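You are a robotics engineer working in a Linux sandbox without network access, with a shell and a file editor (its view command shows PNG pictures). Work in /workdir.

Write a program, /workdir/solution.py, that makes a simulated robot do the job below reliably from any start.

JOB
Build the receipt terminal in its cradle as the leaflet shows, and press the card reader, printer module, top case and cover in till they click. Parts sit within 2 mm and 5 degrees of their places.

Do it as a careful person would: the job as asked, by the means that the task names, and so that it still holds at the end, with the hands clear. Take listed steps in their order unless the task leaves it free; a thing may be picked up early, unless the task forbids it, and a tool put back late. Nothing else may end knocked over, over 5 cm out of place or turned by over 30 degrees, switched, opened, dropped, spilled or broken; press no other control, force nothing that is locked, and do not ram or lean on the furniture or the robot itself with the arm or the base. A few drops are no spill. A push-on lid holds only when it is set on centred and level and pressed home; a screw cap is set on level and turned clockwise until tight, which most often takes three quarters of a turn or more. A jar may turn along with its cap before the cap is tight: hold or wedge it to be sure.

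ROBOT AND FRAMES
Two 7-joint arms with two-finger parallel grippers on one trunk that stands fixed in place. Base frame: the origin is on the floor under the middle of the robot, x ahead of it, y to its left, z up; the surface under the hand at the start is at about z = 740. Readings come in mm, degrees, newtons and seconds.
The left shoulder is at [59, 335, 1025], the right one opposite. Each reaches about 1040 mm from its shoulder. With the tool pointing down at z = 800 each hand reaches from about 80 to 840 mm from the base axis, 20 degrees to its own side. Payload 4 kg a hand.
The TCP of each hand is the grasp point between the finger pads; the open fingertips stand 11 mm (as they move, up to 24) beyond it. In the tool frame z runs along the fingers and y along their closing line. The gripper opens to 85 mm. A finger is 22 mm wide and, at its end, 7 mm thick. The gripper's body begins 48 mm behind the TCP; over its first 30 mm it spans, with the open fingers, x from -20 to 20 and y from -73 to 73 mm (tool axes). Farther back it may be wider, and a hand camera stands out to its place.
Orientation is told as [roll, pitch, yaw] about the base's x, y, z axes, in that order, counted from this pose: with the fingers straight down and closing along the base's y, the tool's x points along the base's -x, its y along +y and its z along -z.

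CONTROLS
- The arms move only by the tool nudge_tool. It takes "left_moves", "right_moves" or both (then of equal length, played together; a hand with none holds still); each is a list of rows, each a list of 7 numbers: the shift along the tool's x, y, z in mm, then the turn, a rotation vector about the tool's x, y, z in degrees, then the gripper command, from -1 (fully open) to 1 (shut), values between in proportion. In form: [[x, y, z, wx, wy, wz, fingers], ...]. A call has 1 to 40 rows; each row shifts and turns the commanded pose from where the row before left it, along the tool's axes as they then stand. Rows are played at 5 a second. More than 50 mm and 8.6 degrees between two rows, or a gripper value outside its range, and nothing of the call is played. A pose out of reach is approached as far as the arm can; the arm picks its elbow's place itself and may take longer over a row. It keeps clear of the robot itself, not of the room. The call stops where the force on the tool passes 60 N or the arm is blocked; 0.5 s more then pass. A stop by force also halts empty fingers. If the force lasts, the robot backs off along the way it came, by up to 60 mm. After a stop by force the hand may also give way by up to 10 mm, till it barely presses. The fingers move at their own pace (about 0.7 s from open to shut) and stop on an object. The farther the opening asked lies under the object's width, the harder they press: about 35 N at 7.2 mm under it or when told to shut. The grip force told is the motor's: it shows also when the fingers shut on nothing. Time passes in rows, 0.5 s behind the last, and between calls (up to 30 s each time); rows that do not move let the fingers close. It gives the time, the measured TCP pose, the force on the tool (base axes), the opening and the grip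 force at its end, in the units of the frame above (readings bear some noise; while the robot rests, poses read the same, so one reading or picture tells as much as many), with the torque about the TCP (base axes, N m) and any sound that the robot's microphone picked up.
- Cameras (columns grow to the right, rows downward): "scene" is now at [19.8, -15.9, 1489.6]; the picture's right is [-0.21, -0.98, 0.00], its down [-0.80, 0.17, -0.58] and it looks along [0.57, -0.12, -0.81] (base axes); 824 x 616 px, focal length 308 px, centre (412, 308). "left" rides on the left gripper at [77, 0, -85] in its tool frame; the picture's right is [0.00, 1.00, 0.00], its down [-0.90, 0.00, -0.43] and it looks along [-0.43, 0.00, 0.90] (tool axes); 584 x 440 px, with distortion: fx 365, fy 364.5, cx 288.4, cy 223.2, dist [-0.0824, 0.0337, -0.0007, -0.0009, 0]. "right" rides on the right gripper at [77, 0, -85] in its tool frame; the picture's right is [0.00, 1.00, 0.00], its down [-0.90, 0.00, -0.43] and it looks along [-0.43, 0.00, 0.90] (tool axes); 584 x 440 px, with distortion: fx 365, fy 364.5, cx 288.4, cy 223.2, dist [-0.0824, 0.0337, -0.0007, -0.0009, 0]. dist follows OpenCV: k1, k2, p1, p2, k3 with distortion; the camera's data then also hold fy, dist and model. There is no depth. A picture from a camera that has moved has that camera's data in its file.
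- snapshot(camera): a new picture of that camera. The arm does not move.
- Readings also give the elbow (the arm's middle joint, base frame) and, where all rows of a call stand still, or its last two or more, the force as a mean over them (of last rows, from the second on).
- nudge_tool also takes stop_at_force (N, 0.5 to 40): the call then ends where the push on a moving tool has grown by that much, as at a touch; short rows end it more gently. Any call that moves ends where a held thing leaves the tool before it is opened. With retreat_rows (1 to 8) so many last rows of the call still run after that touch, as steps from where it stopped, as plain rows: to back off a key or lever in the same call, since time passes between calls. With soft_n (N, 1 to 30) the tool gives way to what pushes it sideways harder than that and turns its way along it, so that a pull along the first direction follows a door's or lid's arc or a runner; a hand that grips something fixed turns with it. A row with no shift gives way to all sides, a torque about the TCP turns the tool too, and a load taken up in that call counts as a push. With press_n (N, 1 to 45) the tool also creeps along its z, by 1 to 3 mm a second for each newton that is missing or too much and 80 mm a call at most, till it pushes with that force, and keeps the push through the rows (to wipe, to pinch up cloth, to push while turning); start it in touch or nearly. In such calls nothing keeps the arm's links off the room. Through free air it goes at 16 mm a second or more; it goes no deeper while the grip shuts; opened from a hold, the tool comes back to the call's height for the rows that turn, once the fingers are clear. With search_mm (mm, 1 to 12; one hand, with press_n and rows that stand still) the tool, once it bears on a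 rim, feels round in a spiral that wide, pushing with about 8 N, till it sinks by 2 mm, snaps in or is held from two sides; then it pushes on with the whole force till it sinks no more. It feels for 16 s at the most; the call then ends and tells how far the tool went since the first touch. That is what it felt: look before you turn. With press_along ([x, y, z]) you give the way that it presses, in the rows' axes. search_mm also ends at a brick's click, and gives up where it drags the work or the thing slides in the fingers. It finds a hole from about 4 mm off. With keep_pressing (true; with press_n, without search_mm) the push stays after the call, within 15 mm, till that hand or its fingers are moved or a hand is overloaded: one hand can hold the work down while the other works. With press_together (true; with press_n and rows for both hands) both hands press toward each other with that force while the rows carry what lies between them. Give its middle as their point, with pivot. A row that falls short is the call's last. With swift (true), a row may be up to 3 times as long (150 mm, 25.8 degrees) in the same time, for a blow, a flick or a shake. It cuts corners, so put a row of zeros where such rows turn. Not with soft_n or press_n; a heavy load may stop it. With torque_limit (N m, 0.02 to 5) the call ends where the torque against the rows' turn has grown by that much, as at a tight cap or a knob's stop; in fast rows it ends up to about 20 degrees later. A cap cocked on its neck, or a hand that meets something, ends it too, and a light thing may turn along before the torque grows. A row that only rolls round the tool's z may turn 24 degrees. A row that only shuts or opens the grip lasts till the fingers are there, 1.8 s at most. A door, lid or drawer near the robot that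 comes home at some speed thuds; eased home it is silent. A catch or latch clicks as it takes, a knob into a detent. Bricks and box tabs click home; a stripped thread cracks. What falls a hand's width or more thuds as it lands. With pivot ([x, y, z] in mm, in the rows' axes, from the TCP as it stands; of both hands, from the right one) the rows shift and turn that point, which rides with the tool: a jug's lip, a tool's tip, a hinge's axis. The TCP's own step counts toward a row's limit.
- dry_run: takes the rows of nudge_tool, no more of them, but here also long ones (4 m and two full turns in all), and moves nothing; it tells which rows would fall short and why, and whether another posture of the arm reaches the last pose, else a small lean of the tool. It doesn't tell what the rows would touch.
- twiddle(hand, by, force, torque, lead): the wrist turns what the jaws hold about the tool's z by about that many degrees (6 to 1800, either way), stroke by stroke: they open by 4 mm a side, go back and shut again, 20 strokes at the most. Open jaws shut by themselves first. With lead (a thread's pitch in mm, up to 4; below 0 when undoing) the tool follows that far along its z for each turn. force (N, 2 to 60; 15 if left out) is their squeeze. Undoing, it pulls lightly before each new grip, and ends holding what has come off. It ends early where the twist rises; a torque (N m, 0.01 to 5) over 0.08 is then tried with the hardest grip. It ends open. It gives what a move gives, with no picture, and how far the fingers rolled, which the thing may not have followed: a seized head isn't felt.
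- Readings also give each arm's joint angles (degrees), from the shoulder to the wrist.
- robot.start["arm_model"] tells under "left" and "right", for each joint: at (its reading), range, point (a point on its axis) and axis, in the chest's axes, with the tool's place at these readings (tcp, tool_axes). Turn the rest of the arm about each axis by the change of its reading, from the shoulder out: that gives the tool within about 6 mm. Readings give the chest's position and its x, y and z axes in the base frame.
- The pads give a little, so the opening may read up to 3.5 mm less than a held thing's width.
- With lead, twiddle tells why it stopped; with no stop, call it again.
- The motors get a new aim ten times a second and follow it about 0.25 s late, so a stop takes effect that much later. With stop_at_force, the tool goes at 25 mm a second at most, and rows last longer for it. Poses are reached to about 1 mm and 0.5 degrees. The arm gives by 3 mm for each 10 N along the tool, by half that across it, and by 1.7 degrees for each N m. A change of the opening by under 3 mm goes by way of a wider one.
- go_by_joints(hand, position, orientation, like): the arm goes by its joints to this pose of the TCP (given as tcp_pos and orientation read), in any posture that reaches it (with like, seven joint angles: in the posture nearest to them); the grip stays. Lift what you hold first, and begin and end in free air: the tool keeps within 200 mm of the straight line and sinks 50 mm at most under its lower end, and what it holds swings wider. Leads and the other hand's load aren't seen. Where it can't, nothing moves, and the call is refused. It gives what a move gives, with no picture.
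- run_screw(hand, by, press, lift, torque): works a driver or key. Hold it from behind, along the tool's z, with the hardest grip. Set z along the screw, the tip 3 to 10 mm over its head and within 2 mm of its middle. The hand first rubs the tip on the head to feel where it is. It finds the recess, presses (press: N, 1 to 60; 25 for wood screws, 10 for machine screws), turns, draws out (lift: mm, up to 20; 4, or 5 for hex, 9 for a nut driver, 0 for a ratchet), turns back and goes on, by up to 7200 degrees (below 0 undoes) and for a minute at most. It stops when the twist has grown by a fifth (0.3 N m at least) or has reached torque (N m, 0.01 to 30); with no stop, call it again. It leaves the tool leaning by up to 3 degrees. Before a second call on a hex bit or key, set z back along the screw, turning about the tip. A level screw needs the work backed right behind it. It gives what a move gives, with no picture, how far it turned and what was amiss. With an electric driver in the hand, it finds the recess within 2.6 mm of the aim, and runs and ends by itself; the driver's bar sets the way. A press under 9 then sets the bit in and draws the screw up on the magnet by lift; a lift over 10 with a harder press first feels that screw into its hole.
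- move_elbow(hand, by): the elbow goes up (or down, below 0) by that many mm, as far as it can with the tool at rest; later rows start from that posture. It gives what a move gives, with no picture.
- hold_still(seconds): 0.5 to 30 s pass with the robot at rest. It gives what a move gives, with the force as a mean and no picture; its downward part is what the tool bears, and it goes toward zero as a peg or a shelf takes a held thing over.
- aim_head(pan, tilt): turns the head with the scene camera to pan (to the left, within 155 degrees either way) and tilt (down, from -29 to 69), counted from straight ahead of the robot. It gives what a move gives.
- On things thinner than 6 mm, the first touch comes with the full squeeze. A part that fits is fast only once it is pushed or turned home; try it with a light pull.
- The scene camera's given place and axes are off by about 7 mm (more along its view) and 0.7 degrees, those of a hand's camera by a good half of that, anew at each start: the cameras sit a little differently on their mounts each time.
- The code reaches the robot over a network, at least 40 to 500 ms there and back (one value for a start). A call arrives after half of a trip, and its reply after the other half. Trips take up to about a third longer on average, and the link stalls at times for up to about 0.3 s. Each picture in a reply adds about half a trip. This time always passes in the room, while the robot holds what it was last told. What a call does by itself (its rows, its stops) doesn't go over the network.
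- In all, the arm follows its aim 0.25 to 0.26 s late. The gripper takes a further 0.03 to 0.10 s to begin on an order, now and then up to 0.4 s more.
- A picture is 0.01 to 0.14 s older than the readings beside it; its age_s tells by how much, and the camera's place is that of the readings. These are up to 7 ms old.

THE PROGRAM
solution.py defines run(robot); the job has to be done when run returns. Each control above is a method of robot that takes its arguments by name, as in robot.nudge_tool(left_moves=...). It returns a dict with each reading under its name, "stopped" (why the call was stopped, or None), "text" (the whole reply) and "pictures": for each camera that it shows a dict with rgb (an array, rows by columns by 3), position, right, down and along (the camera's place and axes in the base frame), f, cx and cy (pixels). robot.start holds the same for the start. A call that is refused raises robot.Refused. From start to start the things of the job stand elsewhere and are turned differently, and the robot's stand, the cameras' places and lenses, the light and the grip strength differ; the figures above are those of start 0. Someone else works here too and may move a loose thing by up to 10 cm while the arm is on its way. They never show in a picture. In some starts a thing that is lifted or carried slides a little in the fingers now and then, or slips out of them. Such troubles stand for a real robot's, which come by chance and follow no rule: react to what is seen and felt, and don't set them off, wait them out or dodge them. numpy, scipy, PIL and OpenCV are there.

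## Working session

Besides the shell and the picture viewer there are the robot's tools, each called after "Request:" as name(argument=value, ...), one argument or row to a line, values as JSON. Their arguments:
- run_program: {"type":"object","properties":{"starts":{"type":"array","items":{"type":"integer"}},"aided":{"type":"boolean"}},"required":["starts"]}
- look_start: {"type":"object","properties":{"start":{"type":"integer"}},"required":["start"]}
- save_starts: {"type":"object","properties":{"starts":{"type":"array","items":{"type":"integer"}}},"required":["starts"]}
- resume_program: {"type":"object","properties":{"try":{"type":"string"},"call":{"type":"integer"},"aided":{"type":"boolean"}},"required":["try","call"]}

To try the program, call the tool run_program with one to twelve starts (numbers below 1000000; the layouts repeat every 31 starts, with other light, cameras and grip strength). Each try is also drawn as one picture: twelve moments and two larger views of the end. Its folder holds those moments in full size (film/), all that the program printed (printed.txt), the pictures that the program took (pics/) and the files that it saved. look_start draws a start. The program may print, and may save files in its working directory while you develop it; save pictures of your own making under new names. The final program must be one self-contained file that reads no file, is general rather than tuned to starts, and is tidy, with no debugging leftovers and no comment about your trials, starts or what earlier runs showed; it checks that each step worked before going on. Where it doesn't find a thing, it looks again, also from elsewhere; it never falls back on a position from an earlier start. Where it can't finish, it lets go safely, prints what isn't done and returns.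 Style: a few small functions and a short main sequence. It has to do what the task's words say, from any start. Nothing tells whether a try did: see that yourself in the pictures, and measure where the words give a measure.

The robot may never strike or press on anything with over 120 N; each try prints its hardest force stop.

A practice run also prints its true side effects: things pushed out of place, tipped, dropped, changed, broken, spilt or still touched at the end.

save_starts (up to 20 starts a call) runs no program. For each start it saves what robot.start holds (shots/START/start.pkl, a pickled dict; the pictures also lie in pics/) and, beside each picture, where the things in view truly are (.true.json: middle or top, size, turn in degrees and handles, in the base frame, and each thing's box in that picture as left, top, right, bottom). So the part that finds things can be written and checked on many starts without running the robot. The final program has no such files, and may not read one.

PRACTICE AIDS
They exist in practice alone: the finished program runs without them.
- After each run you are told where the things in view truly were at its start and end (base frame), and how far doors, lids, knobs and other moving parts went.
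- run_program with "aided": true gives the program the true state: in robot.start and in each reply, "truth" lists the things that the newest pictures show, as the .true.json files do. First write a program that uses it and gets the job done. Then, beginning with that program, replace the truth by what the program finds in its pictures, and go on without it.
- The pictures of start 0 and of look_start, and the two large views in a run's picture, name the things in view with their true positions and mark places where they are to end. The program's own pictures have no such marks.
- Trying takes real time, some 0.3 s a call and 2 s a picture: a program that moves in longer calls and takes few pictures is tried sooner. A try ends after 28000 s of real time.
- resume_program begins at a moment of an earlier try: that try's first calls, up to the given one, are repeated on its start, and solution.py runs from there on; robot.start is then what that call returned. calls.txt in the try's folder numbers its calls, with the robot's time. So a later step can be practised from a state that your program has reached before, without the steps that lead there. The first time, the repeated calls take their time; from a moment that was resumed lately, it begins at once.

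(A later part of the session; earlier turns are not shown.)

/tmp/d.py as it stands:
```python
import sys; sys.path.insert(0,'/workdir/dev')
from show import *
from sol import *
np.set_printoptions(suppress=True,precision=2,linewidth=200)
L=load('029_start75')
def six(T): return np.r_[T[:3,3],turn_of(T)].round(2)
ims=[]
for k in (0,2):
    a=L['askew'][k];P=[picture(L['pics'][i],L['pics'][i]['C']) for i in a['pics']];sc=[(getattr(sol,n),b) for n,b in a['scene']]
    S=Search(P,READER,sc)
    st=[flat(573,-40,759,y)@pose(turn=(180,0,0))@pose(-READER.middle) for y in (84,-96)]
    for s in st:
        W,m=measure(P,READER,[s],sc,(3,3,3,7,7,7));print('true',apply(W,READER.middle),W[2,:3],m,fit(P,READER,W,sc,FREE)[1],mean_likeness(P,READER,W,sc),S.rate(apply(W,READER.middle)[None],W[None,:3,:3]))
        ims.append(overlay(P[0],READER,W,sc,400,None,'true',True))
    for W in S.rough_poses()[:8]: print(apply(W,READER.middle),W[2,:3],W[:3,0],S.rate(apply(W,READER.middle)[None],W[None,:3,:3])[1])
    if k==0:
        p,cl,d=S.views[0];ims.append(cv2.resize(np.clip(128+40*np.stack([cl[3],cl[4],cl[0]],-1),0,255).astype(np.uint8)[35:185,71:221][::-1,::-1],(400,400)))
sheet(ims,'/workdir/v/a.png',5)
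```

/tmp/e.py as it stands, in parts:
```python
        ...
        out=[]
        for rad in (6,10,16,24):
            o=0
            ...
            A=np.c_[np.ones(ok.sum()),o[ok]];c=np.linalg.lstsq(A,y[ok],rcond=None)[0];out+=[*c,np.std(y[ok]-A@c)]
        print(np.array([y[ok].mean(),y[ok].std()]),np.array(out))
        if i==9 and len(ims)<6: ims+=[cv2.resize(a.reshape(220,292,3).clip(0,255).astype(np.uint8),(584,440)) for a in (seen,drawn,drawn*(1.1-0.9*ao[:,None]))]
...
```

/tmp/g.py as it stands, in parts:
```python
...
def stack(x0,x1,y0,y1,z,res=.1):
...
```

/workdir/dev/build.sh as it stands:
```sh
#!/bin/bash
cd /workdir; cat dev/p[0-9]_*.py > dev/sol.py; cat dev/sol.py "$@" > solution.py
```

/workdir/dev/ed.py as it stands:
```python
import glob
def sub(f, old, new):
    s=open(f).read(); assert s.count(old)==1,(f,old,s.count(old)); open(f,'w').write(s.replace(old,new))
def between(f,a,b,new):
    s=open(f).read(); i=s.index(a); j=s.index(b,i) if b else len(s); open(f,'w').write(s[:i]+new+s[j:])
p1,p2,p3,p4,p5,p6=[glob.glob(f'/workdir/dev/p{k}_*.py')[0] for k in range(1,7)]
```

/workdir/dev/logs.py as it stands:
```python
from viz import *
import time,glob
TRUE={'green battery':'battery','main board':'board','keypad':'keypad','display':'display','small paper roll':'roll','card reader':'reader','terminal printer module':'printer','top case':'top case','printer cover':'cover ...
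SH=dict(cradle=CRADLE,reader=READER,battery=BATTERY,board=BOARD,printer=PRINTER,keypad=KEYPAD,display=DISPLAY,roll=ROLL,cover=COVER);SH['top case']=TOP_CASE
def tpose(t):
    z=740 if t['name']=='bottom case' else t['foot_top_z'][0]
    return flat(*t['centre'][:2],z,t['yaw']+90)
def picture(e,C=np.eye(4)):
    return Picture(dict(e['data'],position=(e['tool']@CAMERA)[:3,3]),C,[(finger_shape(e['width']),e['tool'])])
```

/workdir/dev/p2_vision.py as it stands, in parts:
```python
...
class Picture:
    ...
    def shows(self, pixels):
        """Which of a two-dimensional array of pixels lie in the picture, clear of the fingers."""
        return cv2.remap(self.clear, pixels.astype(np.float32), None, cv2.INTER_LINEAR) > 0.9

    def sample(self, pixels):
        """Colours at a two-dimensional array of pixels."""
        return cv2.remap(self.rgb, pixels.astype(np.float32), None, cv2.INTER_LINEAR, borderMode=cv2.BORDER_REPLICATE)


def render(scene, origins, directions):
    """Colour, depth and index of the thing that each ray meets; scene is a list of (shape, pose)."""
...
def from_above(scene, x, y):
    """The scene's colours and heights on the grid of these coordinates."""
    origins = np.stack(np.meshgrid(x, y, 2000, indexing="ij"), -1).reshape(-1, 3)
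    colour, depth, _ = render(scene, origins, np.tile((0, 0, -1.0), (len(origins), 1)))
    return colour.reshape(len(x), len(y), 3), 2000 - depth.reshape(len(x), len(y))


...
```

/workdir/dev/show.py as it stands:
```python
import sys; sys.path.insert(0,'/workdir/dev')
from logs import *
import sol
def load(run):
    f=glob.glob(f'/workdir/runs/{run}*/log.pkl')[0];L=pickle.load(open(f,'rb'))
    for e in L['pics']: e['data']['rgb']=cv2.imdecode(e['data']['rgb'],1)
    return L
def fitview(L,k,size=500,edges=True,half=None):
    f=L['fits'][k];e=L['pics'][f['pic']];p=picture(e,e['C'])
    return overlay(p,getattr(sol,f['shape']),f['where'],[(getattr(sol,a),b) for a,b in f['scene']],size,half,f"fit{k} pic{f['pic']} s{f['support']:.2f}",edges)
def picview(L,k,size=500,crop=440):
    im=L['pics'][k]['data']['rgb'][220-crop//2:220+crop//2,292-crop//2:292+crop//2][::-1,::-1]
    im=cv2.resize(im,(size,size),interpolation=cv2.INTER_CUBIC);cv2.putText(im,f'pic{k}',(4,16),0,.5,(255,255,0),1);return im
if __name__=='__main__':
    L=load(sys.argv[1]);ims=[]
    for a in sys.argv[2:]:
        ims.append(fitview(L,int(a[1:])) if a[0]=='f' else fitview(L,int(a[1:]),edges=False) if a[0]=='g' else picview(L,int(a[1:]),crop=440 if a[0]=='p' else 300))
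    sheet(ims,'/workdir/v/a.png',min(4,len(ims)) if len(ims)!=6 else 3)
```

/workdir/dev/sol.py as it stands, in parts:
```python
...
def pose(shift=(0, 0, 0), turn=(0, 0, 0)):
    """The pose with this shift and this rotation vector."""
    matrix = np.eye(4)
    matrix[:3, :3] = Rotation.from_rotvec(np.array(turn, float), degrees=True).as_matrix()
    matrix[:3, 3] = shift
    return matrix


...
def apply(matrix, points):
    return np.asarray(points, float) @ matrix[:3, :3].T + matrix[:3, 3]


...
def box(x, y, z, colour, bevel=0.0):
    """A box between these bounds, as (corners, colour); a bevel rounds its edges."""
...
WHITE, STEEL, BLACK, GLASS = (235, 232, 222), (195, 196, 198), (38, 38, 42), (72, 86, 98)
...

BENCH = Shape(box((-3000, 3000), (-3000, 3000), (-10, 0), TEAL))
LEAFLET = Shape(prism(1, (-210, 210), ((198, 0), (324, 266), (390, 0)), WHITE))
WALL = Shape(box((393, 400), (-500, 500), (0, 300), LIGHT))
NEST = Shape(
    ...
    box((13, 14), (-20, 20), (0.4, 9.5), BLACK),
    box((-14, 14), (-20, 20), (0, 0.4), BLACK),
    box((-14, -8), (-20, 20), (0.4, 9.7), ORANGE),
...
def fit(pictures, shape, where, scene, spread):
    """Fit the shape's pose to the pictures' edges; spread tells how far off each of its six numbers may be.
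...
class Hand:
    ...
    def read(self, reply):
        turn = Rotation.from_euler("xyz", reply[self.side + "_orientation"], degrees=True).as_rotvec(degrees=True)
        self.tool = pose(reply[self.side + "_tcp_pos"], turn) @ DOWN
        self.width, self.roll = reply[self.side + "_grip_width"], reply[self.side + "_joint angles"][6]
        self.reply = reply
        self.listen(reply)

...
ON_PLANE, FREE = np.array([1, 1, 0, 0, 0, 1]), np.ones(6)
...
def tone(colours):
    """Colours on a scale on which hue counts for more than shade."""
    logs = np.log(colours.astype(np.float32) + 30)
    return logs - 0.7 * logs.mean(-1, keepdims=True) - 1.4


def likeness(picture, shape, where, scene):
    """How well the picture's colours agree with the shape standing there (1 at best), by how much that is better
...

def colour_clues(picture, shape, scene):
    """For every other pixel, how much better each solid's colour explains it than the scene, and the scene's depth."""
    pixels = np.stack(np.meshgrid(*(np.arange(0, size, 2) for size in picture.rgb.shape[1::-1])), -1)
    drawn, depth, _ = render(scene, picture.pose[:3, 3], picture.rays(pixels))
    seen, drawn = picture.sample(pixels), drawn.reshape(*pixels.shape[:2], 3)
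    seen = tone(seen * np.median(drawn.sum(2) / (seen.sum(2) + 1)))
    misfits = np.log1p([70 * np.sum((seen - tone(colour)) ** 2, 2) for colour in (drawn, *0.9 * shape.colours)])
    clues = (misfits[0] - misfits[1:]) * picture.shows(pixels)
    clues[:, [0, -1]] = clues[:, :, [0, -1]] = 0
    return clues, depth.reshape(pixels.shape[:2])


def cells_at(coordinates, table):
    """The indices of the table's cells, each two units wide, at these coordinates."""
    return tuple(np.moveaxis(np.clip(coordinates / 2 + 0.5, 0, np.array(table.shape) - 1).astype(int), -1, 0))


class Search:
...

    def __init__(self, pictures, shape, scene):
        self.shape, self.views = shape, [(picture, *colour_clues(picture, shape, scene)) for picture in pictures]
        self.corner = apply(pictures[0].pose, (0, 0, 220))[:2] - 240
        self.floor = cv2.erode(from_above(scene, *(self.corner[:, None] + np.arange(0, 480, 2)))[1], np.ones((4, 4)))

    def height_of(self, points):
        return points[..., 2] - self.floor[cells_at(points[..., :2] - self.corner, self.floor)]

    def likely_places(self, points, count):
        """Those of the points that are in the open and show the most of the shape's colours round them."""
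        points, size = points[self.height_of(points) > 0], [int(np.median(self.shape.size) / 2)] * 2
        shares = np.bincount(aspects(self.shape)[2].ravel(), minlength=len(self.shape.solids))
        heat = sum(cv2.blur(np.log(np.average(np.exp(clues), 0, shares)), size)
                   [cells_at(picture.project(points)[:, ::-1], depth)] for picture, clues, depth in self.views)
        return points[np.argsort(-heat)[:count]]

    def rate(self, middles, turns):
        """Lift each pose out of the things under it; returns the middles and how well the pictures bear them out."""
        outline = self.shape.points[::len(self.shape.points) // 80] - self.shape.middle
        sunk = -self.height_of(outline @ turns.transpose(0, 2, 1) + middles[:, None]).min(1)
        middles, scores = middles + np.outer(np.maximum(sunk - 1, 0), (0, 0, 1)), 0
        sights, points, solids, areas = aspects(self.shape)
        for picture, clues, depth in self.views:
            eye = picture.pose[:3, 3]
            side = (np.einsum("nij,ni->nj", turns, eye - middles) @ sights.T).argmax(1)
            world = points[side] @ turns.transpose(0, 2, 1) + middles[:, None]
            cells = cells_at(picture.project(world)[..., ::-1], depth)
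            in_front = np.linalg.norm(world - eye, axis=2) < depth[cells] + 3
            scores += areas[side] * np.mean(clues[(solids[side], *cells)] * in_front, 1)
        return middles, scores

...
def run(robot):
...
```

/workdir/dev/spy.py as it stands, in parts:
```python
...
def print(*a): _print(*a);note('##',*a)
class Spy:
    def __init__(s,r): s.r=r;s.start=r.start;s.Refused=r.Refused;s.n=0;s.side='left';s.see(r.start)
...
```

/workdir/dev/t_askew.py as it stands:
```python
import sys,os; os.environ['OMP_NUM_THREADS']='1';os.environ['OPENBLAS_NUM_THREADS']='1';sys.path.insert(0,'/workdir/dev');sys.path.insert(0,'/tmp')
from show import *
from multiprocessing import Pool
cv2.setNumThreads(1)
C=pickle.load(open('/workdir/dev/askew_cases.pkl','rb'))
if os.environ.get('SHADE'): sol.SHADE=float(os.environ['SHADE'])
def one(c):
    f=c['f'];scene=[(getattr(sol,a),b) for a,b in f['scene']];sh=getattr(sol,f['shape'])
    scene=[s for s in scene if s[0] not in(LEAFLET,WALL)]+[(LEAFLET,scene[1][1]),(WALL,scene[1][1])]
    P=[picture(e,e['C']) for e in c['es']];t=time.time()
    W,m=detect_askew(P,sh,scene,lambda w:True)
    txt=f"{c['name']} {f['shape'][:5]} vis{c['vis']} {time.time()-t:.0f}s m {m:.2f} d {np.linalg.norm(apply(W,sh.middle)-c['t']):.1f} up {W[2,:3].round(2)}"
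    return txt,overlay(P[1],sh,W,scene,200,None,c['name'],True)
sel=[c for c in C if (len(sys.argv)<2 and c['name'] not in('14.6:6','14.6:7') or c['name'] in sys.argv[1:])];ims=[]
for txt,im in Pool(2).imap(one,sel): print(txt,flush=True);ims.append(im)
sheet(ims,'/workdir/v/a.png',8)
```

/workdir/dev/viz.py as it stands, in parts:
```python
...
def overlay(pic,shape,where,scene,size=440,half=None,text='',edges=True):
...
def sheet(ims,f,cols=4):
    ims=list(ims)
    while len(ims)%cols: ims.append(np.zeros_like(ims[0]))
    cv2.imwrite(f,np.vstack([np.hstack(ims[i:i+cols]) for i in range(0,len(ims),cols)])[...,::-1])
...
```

View /workdir/v/a.png

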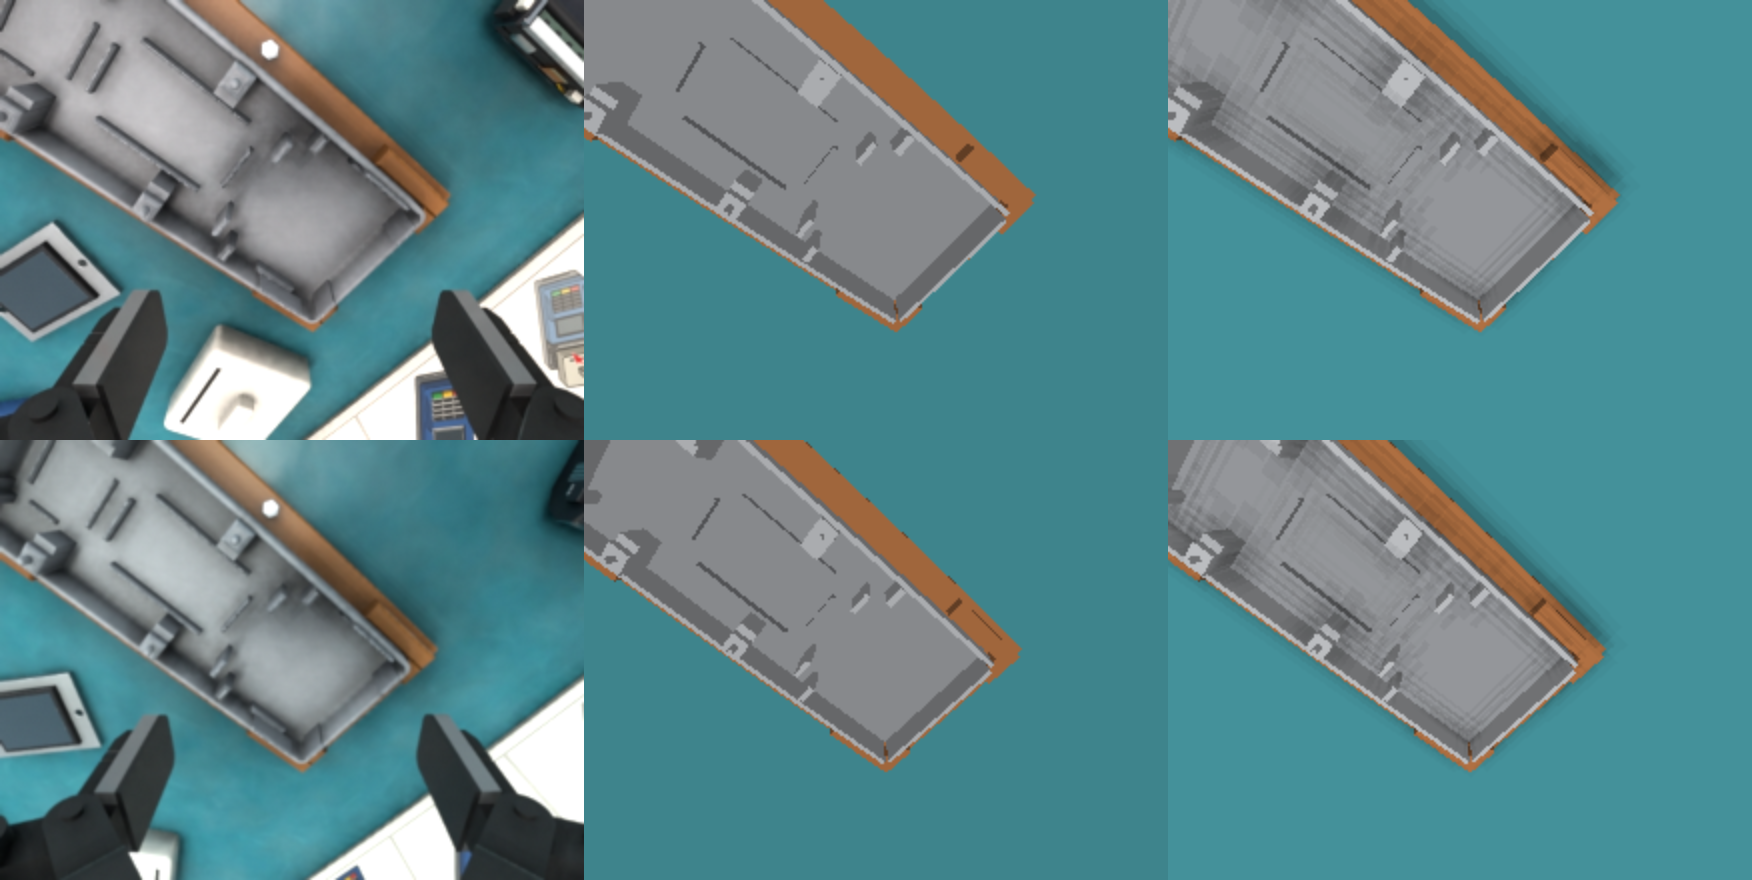

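```bash
cd /workdir; python - <<'E'
s=open('/tmp/e.py').read()
i=s.index("        for rad in (6,10");j=s.index("        print(np.array([y")
s=s[:i]+"""        for dil,sg in ((3,2),(5,3),(7,3),(7,5),(9,4),(13,5)):
            o=np.clip(cv2.GaussianBlur(cv2.dilate(H,np.ones((dil,dil))),(0,0),sg)[cells_at(X[:,:2]-corner,H)]-X[:,2],0,20)/20
            A=np.c_[np.ones(ok.sum()),o[ok]];c=np.linalg.lstsq(A,y[ok],rcond=None)[0];out+=[*c,np.std(y[ok]-A@c)]
            if (dil,sg)==(5,3): ao=o*.9
"""+s[j:]
open('/tmp/e.py','w').write(s)
E
python /tmp/e.py
```

```text
[-0.01  0.22] [ 0.07 -0.78  0.18  0.1  -0.56  0.18  0.12 -0.43  0.18  0.1  -0.38  0.2   0.12 -0.34  0.19  0.12 -0.23  0.2 ]
[-0.14  0.24] [-0.04 -0.77  0.2  -0.02 -0.49  0.21 -0.01 -0.37  0.21 -0.04 -0.29  0.23 -0.02 -0.28  0.23 -0.04 -0.16  0.24]
[-0.02  0.23] [ 0.07 -0.82  0.19  0.1  -0.59  0.19  0.12 -0.46  0.19  0.09 -0.39  0.21  0.12 -0.36  0.2   0.11 -0.24  0.22]
[-0.15  0.24] [-0.05 -0.78  0.19 -0.03 -0.5   0.2  -0.01 -0.38  0.21 -0.05 -0.29  0.22 -0.02 -0.28  0.22 -0.05 -0.16  0.23]
[0.03 0.24] [ 0.11 -0.77  0.21  0.14 -0.54  0.21  0.16 -0.42  0.21  0.13 -0.33  0.23  0.15 -0.31  0.22  0.14 -0.19  0.24]
[-0.17  0.24] [-0.08 -0.72  0.2  -0.07 -0.44  0.21 -0.05 -0.33  0.22 -0.1  -0.23  0.23 -0.07 -0.22  0.23 -0.11 -0.1   0.24]
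[-0.02  0.23] [ 0.07 -0.82  0.19  0.1  -0.6   0.19  0.12 -0.47  0.19  0.1  -0.41  0.21  0.13 -0.38  0.2   0.13 -0.27  0.22]
[-0.12  0.24] [-0.01 -0.85  0.19  0.01 -0.57  0.2   0.03 -0.44  0.2   0.   -0.37  0.22  0.03 -0.34  0.22  0.02 -0.23  0.23]
```

View /workdir/v/a.png

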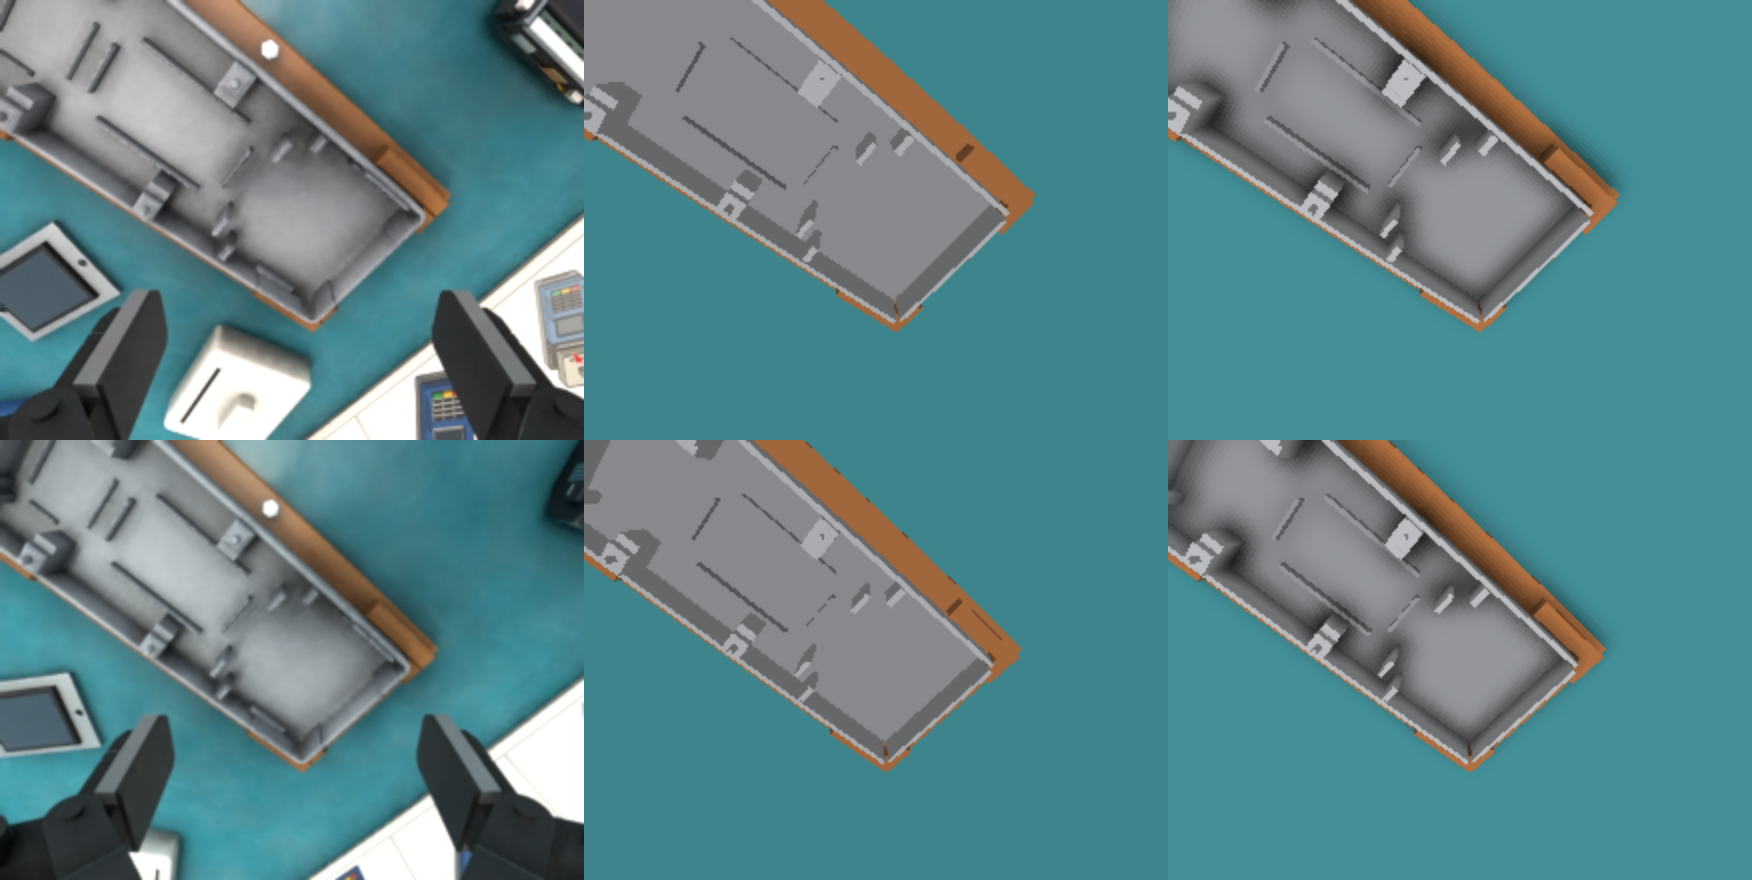

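```bash
cd /workdir; cat > dev/addcase.py <<'E'
import sys; sys.path.insert(0,'/workdir/dev')
from show import *
run,k,*t=sys.argv[1:];L=load(run);a=L['askew'][int(k)];C=pickle.load(open('/workdir/dev/askew_cases.pkl','rb'))
C.append(dict(f=dict(scene=a['scene'],shape=a['shape']),es=[L['pics'][i] for i in a['pics']],name=f"{int(run[:3])}.{run.split('start')[1]}:{k}",vis=1,t=np.array(t,float) if t else apply(a['where'],getattr(sol,a['shape']).middle)))
pickle.dump(C,open('/workdir/dev/askew_cases.pkl','wb'));print(len(C))
E
python dev/addcase.py 029_start75 0 573.3 -40.3 759.1; python dev/addcase.py 029_start75 2 573.3 -40.3 759.1
python dev/t_askew.py > /tmp/base.txt; awk '{print $1,$2,$6,$8}' /tmp/base.txt | paste - - - -
```

```text
36
37
14.11:0 READE 0.85 0.5	14.11:1 BATTE 0.70 0.5	14.11:2 BATTE 0.25 366.3	14.11:4 BATTE 0.21 443.5
14.6:0 READE 0.82 0.9	15.11:0 READE 0.80 1.2	15.18:0 READE 0.88 1.0	15.18:1 BATTE 0.84 0.8
15.18:2 BATTE 0.63 22.8	15.18:3 BOARD 0.73 1.0	15.18:4 BOARD 0.38 396.8	15.18:5 BOARD 0.73 1.1
15.18:6 PRINT 0.75 1.7	15.18:7 KEYPA 0.83 0.6	15.18:8 DISPL 0.89 0.4	15.18:9 DISPL 0.87 0.3
15.18:10 DISPL 0.91 0.2	15.18:11 DISPL 0.70 348.4	15.6:0 READE 0.67 3.9	15.6:1 BATTE 0.82 0.8
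15.6:2 BOARD 0.78 1.1	15.6:3 PRINT 0.76 0.8	15.6:4 KEYPA 0.81 0.0	15.6:5 DISPL 0.85 0.8
15.6:6 DISPL 0.82 0.9	15.6:7 DISPL 0.83 0.3	15.6:8 DISPL 0.85 0.8	15.6:9 TOP_C 0.82 0.4
15.6:10 TOP_C 0.15 69.7	15.6:11 ROLL 0.91 0.8	15.6:12 ROLL 0.89 0.8	15.9:0 READE 0.57 0.8
22.69:0 PRINT 0.76 0.7	29.75:0 READE 0.52 20.2	29.75:2 READE 0.38 4.6	
```

```bash
cd /workdir; PYTHONPATH=dev python - <<'E'
from ed import *
between(p4,"def colour_clues(","def cells_at(","")
between(p4,"    def __init__(self, pictures, shape, scene):","    def likely_places(",'''    def __init__(self, pictures, shape, scene):
        self.shape, self.corner = shape, apply(pictures[0].pose, (0, 0, 220))[:2] - 240
        heights = from_above(scene, *(self.corner[:, None] + np.arange(0, 480, 2)))[1]
        self.floor = cv2.erode(heights, np.ones((4, 4)))
        self.rims = cv2.GaussianBlur(cv2.dilate(heights, np.ones((5, 5))), (0, 0), 3)
        self.views = [(picture, *self.colour_clues(picture, scene)) for picture in pictures]

    def height_of(self, points, over):
        return points[..., 2] - over[cells_at(points[..., :2] - self.corner, over)]

    def colour_clues(self, picture, scene):
        """For every other pixel, how much better each solid's colour explains it than the scene, whose nooks may lie
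        in shadow; and the scene's depth."""
        pixels = np.stack(np.meshgrid(*(np.arange(0, size, 2) for size in picture.rgb.shape[1::-1])), -1)
        eye, rays, seen = picture.pose[:3, 3], picture.rays(pixels), picture.sample(pixels)
        drawn, depth, _ = render(scene, eye, rays)
        light = 1 + np.clip(self.height_of(eye + rays * np.minimum(depth, 999)[:, None], self.rims) / 22, -0.7, 0)
        drawn, shaded = drawn.reshape(seen.shape), (drawn * light[:, None]).reshape(seen.shape)
        seen = tone(seen * np.median(drawn.sum(2) / (seen.sum(2) + 1)))
        misfits = np.log1p([70 * np.sum((seen - tone(c)) ** 2, 2) for c in (drawn, shaded, *0.9 * self.shape.colours)])
        clues = (misfits[:2].min(0) - misfits[2:]) * picture.shows(pixels)
        clues[:, [0, -1]] = clues[:, :, [0, -1]] = 0
        return clues, depth.reshape(pixels.shape[:2])

''')
sub(p4,"points[self.height_of(points) > 0]","points[self.height_of(points, self.floor) > 0]")
sub(p4,"+ middles[:, None]).min(1)","+ middles[:, None], self.floor).min(1)")
sub(p1,"box((-14, 14), (-20, 20), (0, 0.4), BLACK)","box((-14, 14), (-20, 20), (0, 0.4), CHARCOAL)")
sub(p1,"\n\nBENCH = Shape","\nCHARCOAL = (58, 58, 62)\n\nBENCH = Shape")
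E
bash dev/build.sh dev/spy.py; sed -i 's/^ims=\[\]/ims=[];note=0/' /tmp/d.py; python /tmp/d.py | cut -c1-150;  python dev/t_askew.py > /tmp/new.txt; awk '{print $1,$2,$6,$8}' /tmp/new.txt | paste - - - -
```

```text
true [573.31 -40.32 759.25] [ 0.05  0.16 -0.99] 0.5096130032054135 0.7344559585492227 (np.float64(0.3486560582242984), np.float64(0.24773322784667798)
true [573.32 -40.21 759.07] [-0.01 -0.16 -0.99] 0.6389948568527604 0.7894736842105263 (np.float64(0.547525472802133), np.float64(0.44331534940842393),
[568.8  -38.53 756.  ] [ 0.02  0.04 -1.  ] [0.99 0.13 0.02] [1799.87]
[567.54 -38.49 756.56] [ 0.06  0.06 -1.  ] [-0.99  0.08  0.06] [1722.57]
[566.79 -37.15 756.84] [ 0.14 -0.02 -0.99] [0.68 0.72 0.14] [1631.93]
[568.13 -36.05 755.44] [-0.04 -0.01 -1.  ] [-0.75  0.66 -0.04] [1625.99]
[573.01 -39.16 757.11] [ 0.13  0.03 -0.99] [0.07 0.99 0.13] [1615.78]
[564.81 -36.69 757.75] [ 0.15  0.08 -0.99] [ 0.87 -0.47  0.15] [1599.07]
[567.75 -37.45 760.68] [ 0.42  0.03 -0.91] [0.91 0.04 0.42] [1551.52]
[563.14 -37.9  757.44] [ 0.19 -0.01 -0.98] [0.25 0.95 0.19] [1551.39]
true [573.41 -40.41 759.55] [ 0.05  0.15 -0.99] 0.5171971498066877 0.7673758865248227 (np.float64(0.31914536646970554), np.float64(0.18891675765559826
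true [573.37 -40.32 759.28] [-0.01 -0.15 -0.99] 0.626931099727998 0.7694406548431105 (np.float64(0.5416930316524491), np.float64(0.4118055625720478), 
[572.24 -41.66 756.43] [ 0.02  0.05 -1.  ] [-0.13 -0.99  0.02] [1618.25]
[571.38 -37.14 755.75] [-0.07  0.   -1.  ] [ 0.03  1.   -0.07] [1572.14]
[569.55 -38.44 757.7 ] [ 0.13 -0.07 -0.99] [0.68 0.72 0.13] [1529.74]
[572.95 -37.21 759.23] [ 0.04 -0.2  -0.98] [ 0.71 -0.7   0.04] [1456.79]
[572.18 -37.9  760.46] [ 0.43 -0.01 -0.9 ] [-0.09 -0.9   0.43] [1455.3]
[573.4  -40.18 757.17] [ 0.14  0.04 -0.99] [ 0.97 -0.22  0.14] [1445.87]
[571.84 -39.27 756.76] [-0.    0.05 -1.  ] [ 0.99  0.12 -0.  ] [1391.8]
[569.16 -39.34 758.46] [ 0.27 -0.   -0.96] [-0.75 -0.6   0.27] [1391.8]
14.11:0 READE 0.85 0.5	14.11:1 BATTE 0.71 0.4	14.11:2 BATTE 0.14 359.5	14.11:4 BATTE 0.27 445.5
14.6:0 READE 0.82 0.9	15.11:0 READE 0.81 1.2	15.18:0 READE 0.88 1.0	15.18:1 BATTE 0.84 0.8
15.18:2 BATTE 0.65 17.9	15.18:3 BOARD 0.73 1.0	15.18:4 BOARD 0.40 402.2	15.18:5 BOARD 0.73 1.1
15.18:6 PRINT 0.75 1.7	15.18:7 KEYPA 0.83 0.7	15.18:8 DISPL 0.89 0.4	15.18:9 DISPL 0.87 0.3
15.18:10 DISPL 0.91 0.2	15.18:11 DISPL 0.69 348.4	15.6:0 READE 0.67 4.8	15.6:1 BATTE 0.82 0.7
15.6:2 BOARD 0.78 1.1	15.6:3 PRINT 0.76 0.8	15.6:4 KEYPA 0.81 0.1	15.6:5 DISPL 0.85 0.8
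15.6:6 DISPL 0.82 0.9	15.6:7 DISPL 0.83 0.3	15.6:8 DISPL 0.85 0.8	15.6:9 TOP_C 0.82 0.4
15.6:10 TOP_C 0.21 79.3	15.6:11 ROLL 0.91 0.8	15.6:12 ROLL 0.89 0.8	15.9:0 READE 0.59 0.8
22.69:0 PRINT 0.76 0.7	29.75:0 READE 0.64 0.1	29.75:2 READE 0.63 0.2	
```

```bash
cd /workdir; bash dev/sum.sh 029 | awk '/^==/ || /##/ && !/is built/ || /STAGE|ASKEW|close|spotted/ || gsub(/L\(/,"L(")>2' | cut -c1-260; for s in 78 79 81; do grep -B9 "not in the fingers" runs/029_start$s/trace.txt | grep -v "  fit"| cut -c1-150; done
```

```text
== 029_start74
  close top case [487.97 -379.08 740. 0. 0. -73.88] 0.62 #0p63 ASKEW(488.0,-379.1,740.2,-0.1,-0.2,-73.9 m0.62) lv0.61
== 029_start75
  ## Starting again: the card reader has slipped out. #0p24 ASKEW(555.5,-36.2,765.4,175.8,0.3,-34.1 m0.52) lv-0.0
  close card reader [750.8 225.63 740. 0. 0. 0.13] 0.5 #1p36 ASKEW(837.9,359.1,748.1,22.3,11.2,17.4 m0.3) lv0.25 #2p40 ASKEW(576.4,-42.1,760.3,-6.7,-165.3,10.2 m0.38) lv0.0
  spotted card reader [942.8 361.92 740. 0. 0. -3.72] 0.55 #3p52 ASKEW(893.5,367.7,761.9,-34.4,-2.6,103.2 m0.27) lv0.17 #4p56 ASKEW(801.4,-210.3,792.5,-100.7,62.5,77.3 m0.63) lv-0.0 #5p60 ASKEW(880.3,-289.3,756.2,-21.9,-4.4,43.7 m0.21) lv0.11
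  spotted card reader [582.71 -516.05 740. 0. 0. 93.74] 0.51
  ## Stopped: the card reader is not to be seen. Not done: card reader, battery, main board, printer module, keypad, display, top case, paper roll, cover.
== 029_start76
paper l29 STAGE [0. 0. 9.] 0 [-1. -7. 0.] [8. -0. 0.] [435.21 9.97 740. 0. 0. 0. ]
== 029_start77
keypa r0  SLID(-0.1,0.2,0.9,0.7,-0.4,0.1 s0.76) L(-0.2,0.9,6.6) L(0.3,0.7,6.8) L(-0.6,-0.4,0.4) I(0.3,0.3,0.9 t0.8 s0.85 c-0.1,0.5)
== 029_start78
  spotted printer module [796.87 236.26 740. 0. 0. 164.63] 0.57
print l22 STAGE [-0. -0.5 13. ] 1 [-4. -14. 0.] [0. 15. -0.] [364.57 0.69 740. 0. 0. 0. ]
  ## Starting again: the keypad is not in the fingers. #0p57 ASKEW(336.4,-94.7,740.6,-0.3,-0.2,-79.6 m0.87) lv0.86
  close top case [661.24 -322.06 740. -0. -0. -151.67] 0.61 #1p77 ASKEW(661.2,-322.0,740.1,-0.4,0.2,-151.7 m0.65) lv0.65
== 029_start79
  ## Starting again: the battery is not in the fingers. #0p31 ASKEW(576.1,-301.7,740.5,0.6,-0.3,66.9 m0.85) lv0.85
print r25 STAGE [-0. -0.5 13. ] 1 [16. -16. 0.] [0. 23. -0.] [364.33 -149.51 740. 0. 0. 0. ]
  close top case [636.02 -406.98 740. -0. -0. -118.01] 0.61 #1p77 ASKEW(636.0,-407.1,740.0,-0.5,-0.2,-118.0 m0.65) lv0.64
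== 029_start80
  close top case [510.68 -345.26 740. 0. 0. 10.89] 0.64
== 029_start81
  ## Starting again: the card reader is not in the fingers. #0p24 ASKEW(647.2,228.2,740.5,0.1,-0.3,4.8 m0.93) lv0.92
== 029_start82
  ## Starting again: the battery is not where it was. #0p30 ASKEW(572.8,374.3,740.8,-0.5,0.2,19.0 m0.86) lv0.86
displ r17  L(-0.6,-1.5,5.3) L(-0.1,0.6,5.5) L(0.7,-0.9,0.2) I(0.4,-0.3,0.7 t0.3 s0.94 c-0.4,0.5)
== 029_start83
print l33 STAGE [-0. -0.5 13. ] 0 [-8. -13. 0.] [-8. 13. 0.] [414.59 139.95 740. 0. 0. 120. ]
keypa l0  SLID(-0.5,1.9,2.2,0.1,0.6,-0.0 s0.67) L(0.8,0.5,8.6) SLID(-0.5,0.8,1.4,1.1,-0.9,0.3 s0.61) L(0.0,0.4,8.6) SLID(-0.5,0.5,0.9,0.8,-0.9,0.2 s0.6) L(-0.4,-0.1,8.8) SLID(-0.9,0.6,1.3,1.1,-0.9,0.2 s0.6) L(1.1,0.3,8.9) SLID(-0.3,0.4,0.9,0.8,-0.9,0.3 s0.64) 
== 029_start84
  close top case [667.05 -410.9 740. 0. 0. -76.63] 0.61 #0p62 ASKEW(666.9,-411.0,739.9,-0.3,-0.2,-76.6 m0.63) lv0.63
cover r24 STAGE [0. 0. 6.5] 0 [1. -7. 0.] [8. -0. 0.] [414.55 9.77 740. 0. 0. 0. ] SLID(0.0,0.8,0.2,-0.3,0.2,0.0 s0.78)
== 029_start85
print l13 STAGE [1.5 0. 23. ] 1 [0. -0. 0.] [0. -0. 0.] [345.16 110.69 740. 0. 0. 0. ]
  close top case [515.46 -355.89 740. -0. -0. -138.49] 0.64
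248 r 22 387.0 -136.3 833.8 | 0.0 -0.1 -172.2 F 0.0 -0.6 0.4 w 75.7  
250 pic 55 right [ 387.  -136.3  833.8] F [-0.27, -0.13, 0.29]
251 r 3 386.7 -136.8 780.6 | 0.1 -0.2 -172.2 F 1.0 0.3 -0.6 w 62.3  
252 r 7 stop_a=6 387.0 -137.7 765.3 | 0.0 -0.1 -172.2 F 0.3 0.1 -0.1 w 62.3  
253 r 1 387.2 -137.1 767.2 | 0.0 -0.1 -172.7 F 0.1 -0.5 -0.7 w 62.3  
254 r 1 386.8 -136.9 766.1 | 0.1 0.4 -172.7 F 0.6 -0.2 1.1 w 62.3  
255 r 1 386.5 -137.1 765.9 | 0.1 0.4 -172.7 F -1.2 -0.4 -0.4 w 44.0  
257 pic 56 right [ 386.5 -137.1  765.9] F [-0.01, -0.21, 0.29]
## Starting again: the keypad is not in the fingers.
## plan battery right 0 Grip [-7.   0.   7.5] 1 [ 0. -0.  0.] [ 0. -0.  0.] seat
112 r 34 586.8 -217.3 835.9 | -0.2 0.0 67.4 F 0.5 0.0 0.0 w 62.4  
114 pic 29 right [ 586.8 -217.3  835.8] F [-0.06, 0.0, -0.1]
115 r 3 586.5 -216.7 786.0 | -0.2 0.0 67.0 F -0.1 -0.5 -0.4 w 47.9  
116 r 9 stop_a=6 586.8 -215.8 769.7 | -0.2 0.0 67.1 F 0.5 0.1 0.2 w 47.9  
117 r 1 587.1 -217.0 770.0 | 0.3 0.1 67.0 F 0.1 -0.4 0.4 w 48.4  
118 r 1 586.9 -217.5 769.8 | 0.4 -0.1 67.1 F 0.1 0.8 -0.1 w 29.9  
120 pic 30 right [ 586.9 -217.5  769.7] F [0.22, -0.05, 0.19]
## Starting again: the battery is not in the fingers.
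close card reader [561.93 228.49 740.     0.     0.     5.22] 0.91
## plan card reader left 15 Grip [0.  0.  3.5] 0 [-3. -0.  0.] [-3. -0.  0.] seat
72 l 32 561.9 229.6 831.3 | 0.0 -3.0 -84.5 F 0.0 0.1 -0.4 w 52.6  
74 pic 22 left [562.1 229.9 832. ] F [-0.03, 0.19, -0.04]
75 l 3 562.0 229.3 779.7 | -0.1 -2.9 -85.1 F -0.8 0.1 -0.5 w 38.5  
76 l 7 stop_a=6 561.6 229.2 768.2 | -0.1 -2.9 -85.0 F 1.1 0.1 0.3 w 38.5  
77 l 1 561.3 229.4 768.2 | -0.1 -3.0 -85.0 F -0.6 -0.1 0.1 w 20.5  
79 pic 23 left [561.3 229.4 768.1] F [-0.15, -0.13, -0.38]
## Starting again: the card reader is not in the fingers.
```

```bash
cd /workdir; bash dev/sum.sh 029_start83 | grep -A3 ^keypa; grep "plan keypad" -A22 runs/029_start83/trace.txt | cut -c1-130; cat > /tmp/d.py <<'E'
import sys; sys.path.insert(0,'/workdir/dev')
from show import *
from sol import *
np.set_printoptions(suppress=True,precision=2,linewidth=200)
ims=[]
for run,k in (('029_start75',4),('029_start74',0)):
    L=load(run);a=L['askew'][k];P=[picture(L['pics'][i],L['pics'][i]['C']) for i in a['pics']];sc=[(getattr(sol,n),b) for n,b in a['scene']];S=getattr(sol,a['shape']);W=a['where']
    print(fit(P,S,W,sc,FREE)[1],[np.array(likeness(p,S,W,sc)) for p in P])
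    for p in P: ims.append(overlay(p,S,W,sc,480,None,run,True))
sheet(ims,'/workdir/v/a.png',4)
E
python /tmp/d.py
```

```text
keypa l0  SLID(-0.5,1.9,2.2,0.1,0.6,-0.0 s0.67) L(0.8,0.5,8.6) SLID(-0.5,0.8,1.4,1.1,-0.9,0.3 s0.61) L(0.0,0.4,8.6) SLID(-0.5,0.5,0.9,0.8,-0.9,0.2 s0.6) L(-0.4,-0.1,8.8) SLID(-0.9,0.6,1.3,1.1,-0.9,0.2 s0.6) L(1.1,0.3,8.9) SLID(-0.3,0.4,0.9,0.8,-0.9,0.3 s0.64) L(-0.6,0.6,8.6) SLID(-0.7,0.4,1.0,0.8,-0.6,0.1 s0.62) L(0.8,-1.9,8.4) SLID(-0.6,0.4,1.0,0.8,-0.7,0.2 s0.65) L(-1.4,-1.0,8.6) L(1.7,1.4,8.5) SLID(-0.5,0.3,1.2,0.8,-0.9,0.2 s0.65) L(-1.6,1.3,2.6) SLID(0.4,-2.5,-2.2,0.0,-1.0,-0.1 s0.65) L(0.0,-0.8,0.1) I(0.5,-0.2,0.2 t0.7 s0.8 c0.9,-0.8)
displ r0  L(0.1,0.8,5.7) L(-0.3,0.6,0.4) I(0.2,0.4,0.7 t0.3 s0.88 c0.6,-0.3)
top r0  L(0.3,-0.2,1.2) P! I(-0.3,0.3,0.6 t0.3 s0.87 c0.9,-0.5)
paper r9  L(0.5,0.6,0.6) I(-0.3,-0.6,0.7 t0.1 s0.92 c0.7,-0.3)
## plan keypad left 0 Grip [0.  0.  5.5] 0 [ 0. -0.  0.] [ 0. -0.  0.] seat
231 r 11 400.3 -440.2 963.7 | 0.2 -0.1 -40.0 F -0.3 0.4 0.0 w 85.0  
232 r 1 400.3 -439.1 959.8 | -0.4 0.2 -39.9 F -0.6 -0.2 -0.1 w 85.0  
233 l 17 439.5 -58.6 829.5 | -0.2 -0.3 174.3 F 1.1 0.3 -0.5 w 75.4  
235 pic 55 left [439.3 -57.8 829.9] F [-0.04, 0.03, -0.14]
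   fit 60 pic 55 KEYPAD [-0.29 -0.1   0.    0.    0.    0.01] s 0.81
236 l 3 438.4 -57.3 778.4 | -0.1 0.1 174.0 F -0.9 0.2 0.0 w 61.2  
237 l 7 stop_a=6 437.2 -57.4 765.6 | -0.1 0.2 174.0 F 0.2 -0.5 0.9 w 61.2  
238 l 1 438.5 -56.5 766.4 | -0.1 -0.4 174.0 F -1.1 -0.2 -0.6 w 61.2  
239 l 1 438.6 -56.7 766.5 | -0.1 -0.3 174.0 F 0.2 0.7 0.1 w 51.6  
241 pic 56 left [438.6 -56.7 766.6] F [0.0, -0.11, 0.23]
   fit 61 pic 56 KEYPAD [-1.04 -0.57  0.    0.    0.   -0.3 ] s 0.71
   fit 62 pic 56 KEYPAD [-0.03  0.35  0.42 -0.11 -0.67  0.11] s 0.73
242 l 5 438.6 -56.6 831.7 | -0.1 -0.4 174.0 F -0.2 -0.1 -0.5 w 51.6  
243 l 13 578.6 -39.5 831.4 | -0.1 -0.5 -89.8 F -0.1 -0.2 -0.8 w 51.6  
244 l 5 stop_a=4 578.0 -39.4 814.5 | 0.0 -0.5 -89.4 F -0.2 0.5 -0.5 w 51.6  
246 pic 57 left [578.1 -39.5 815. ] F [-0.19, -0.14, -0.44]
   fit 63 pic 57 KEYPAD [-0.23  1.22  1.37 -0.45 -0.24  0.1 ] s 0.5
   fit 64 pic 57 KEYPAD [-0.56  2.3   2.65  0.   -0.09  0.09] s 0.67
in hand [-0.53  1.94  2.23  0.12  0.58 -0.02] 0.67
   fit 65 pic 57 KEYPAD [ 0.1   0.16  0.    0.   -0.    0.13] s 0.64
247 l 2 578.1 -42.2 809.1 | 0.4 -0.6 -90.0 F -0.3 -1.2 0.2 w 51.6  
248 l 1 578.7 -42.1 810.3 | 0.5 -0.1 -90.0 F -1.5 -0.3 -0.5 w 51.6  
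0.8257575757575758 [array([0., 0., 0.]), array([0., 0., 0.]), array([0.5 , 0.5 , 0.71]), array([0., 0., 0.])]
0.7801831806827644 [array([0.44, 0.44, 1.  ]), array([0.46, 0.46, 1.  ]), array([0.42, 0.42, 1.  ]), array([0.51, 0.51, 1.  ])]
```

View /workdir/v/a.png

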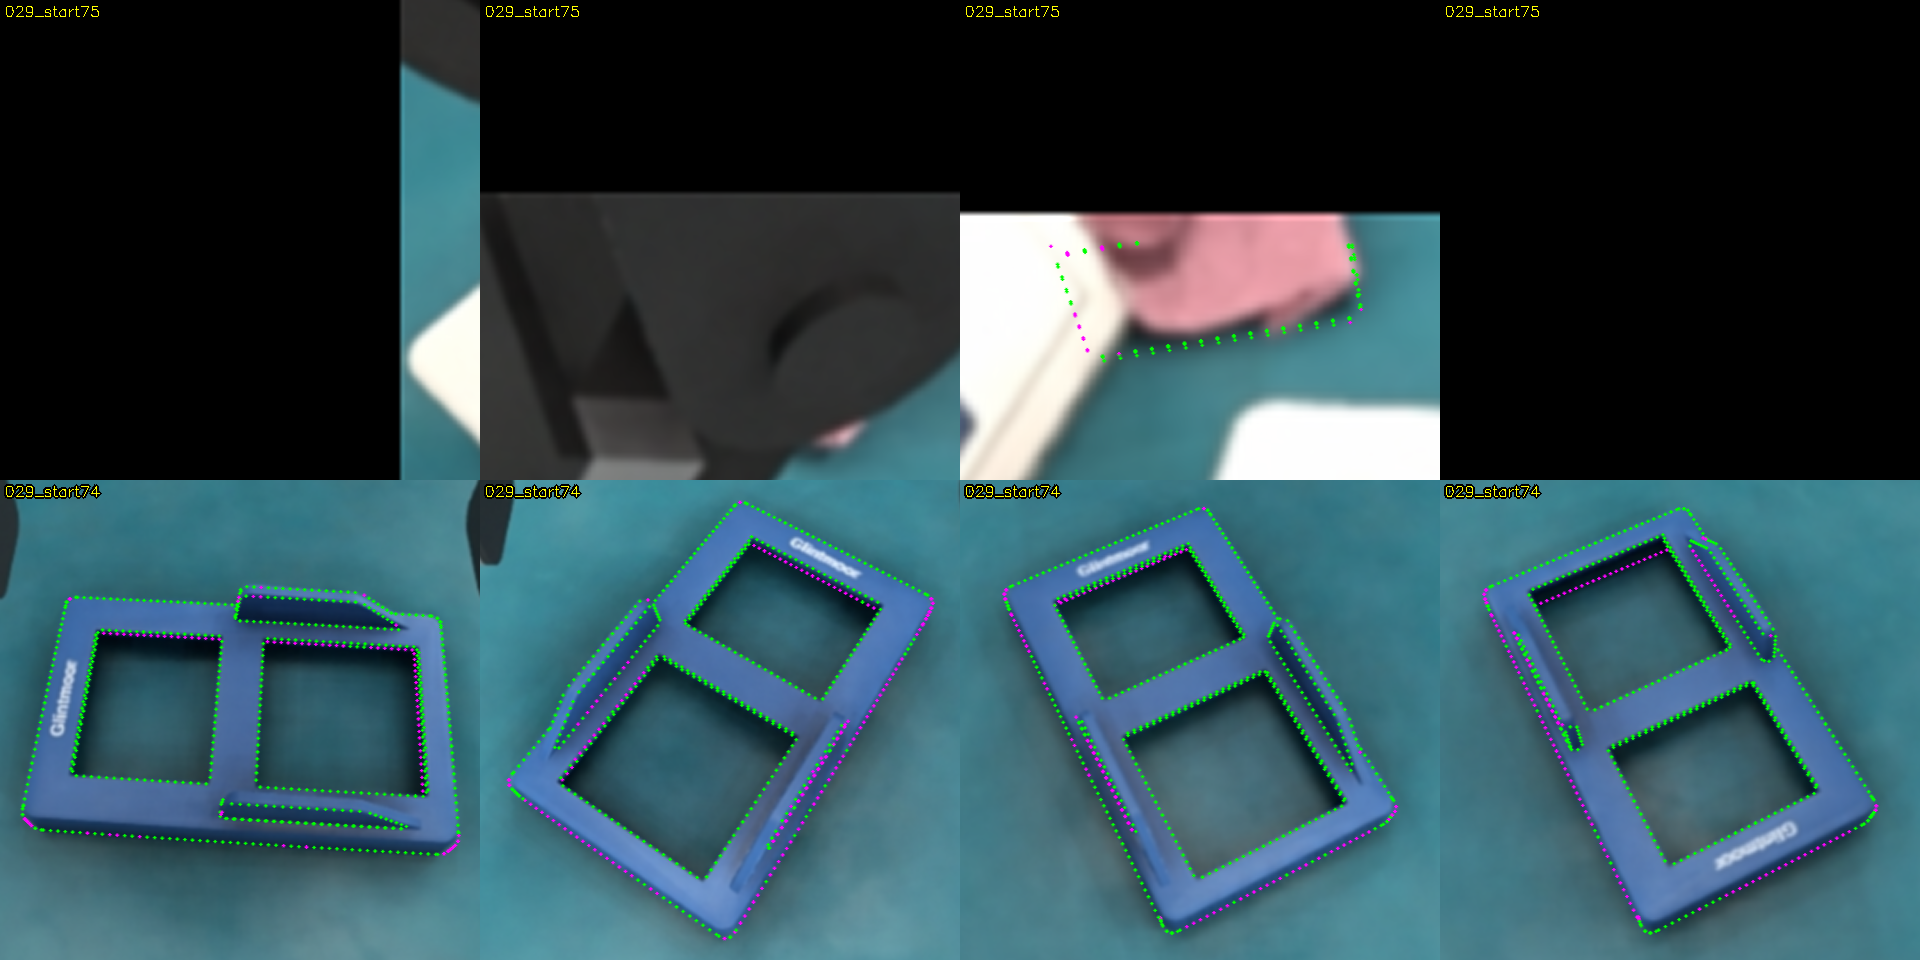

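```bash
cd /workdir; python dev/show.py 029_start83 f62 f63 f64 g63
```

```text
(no output)
```

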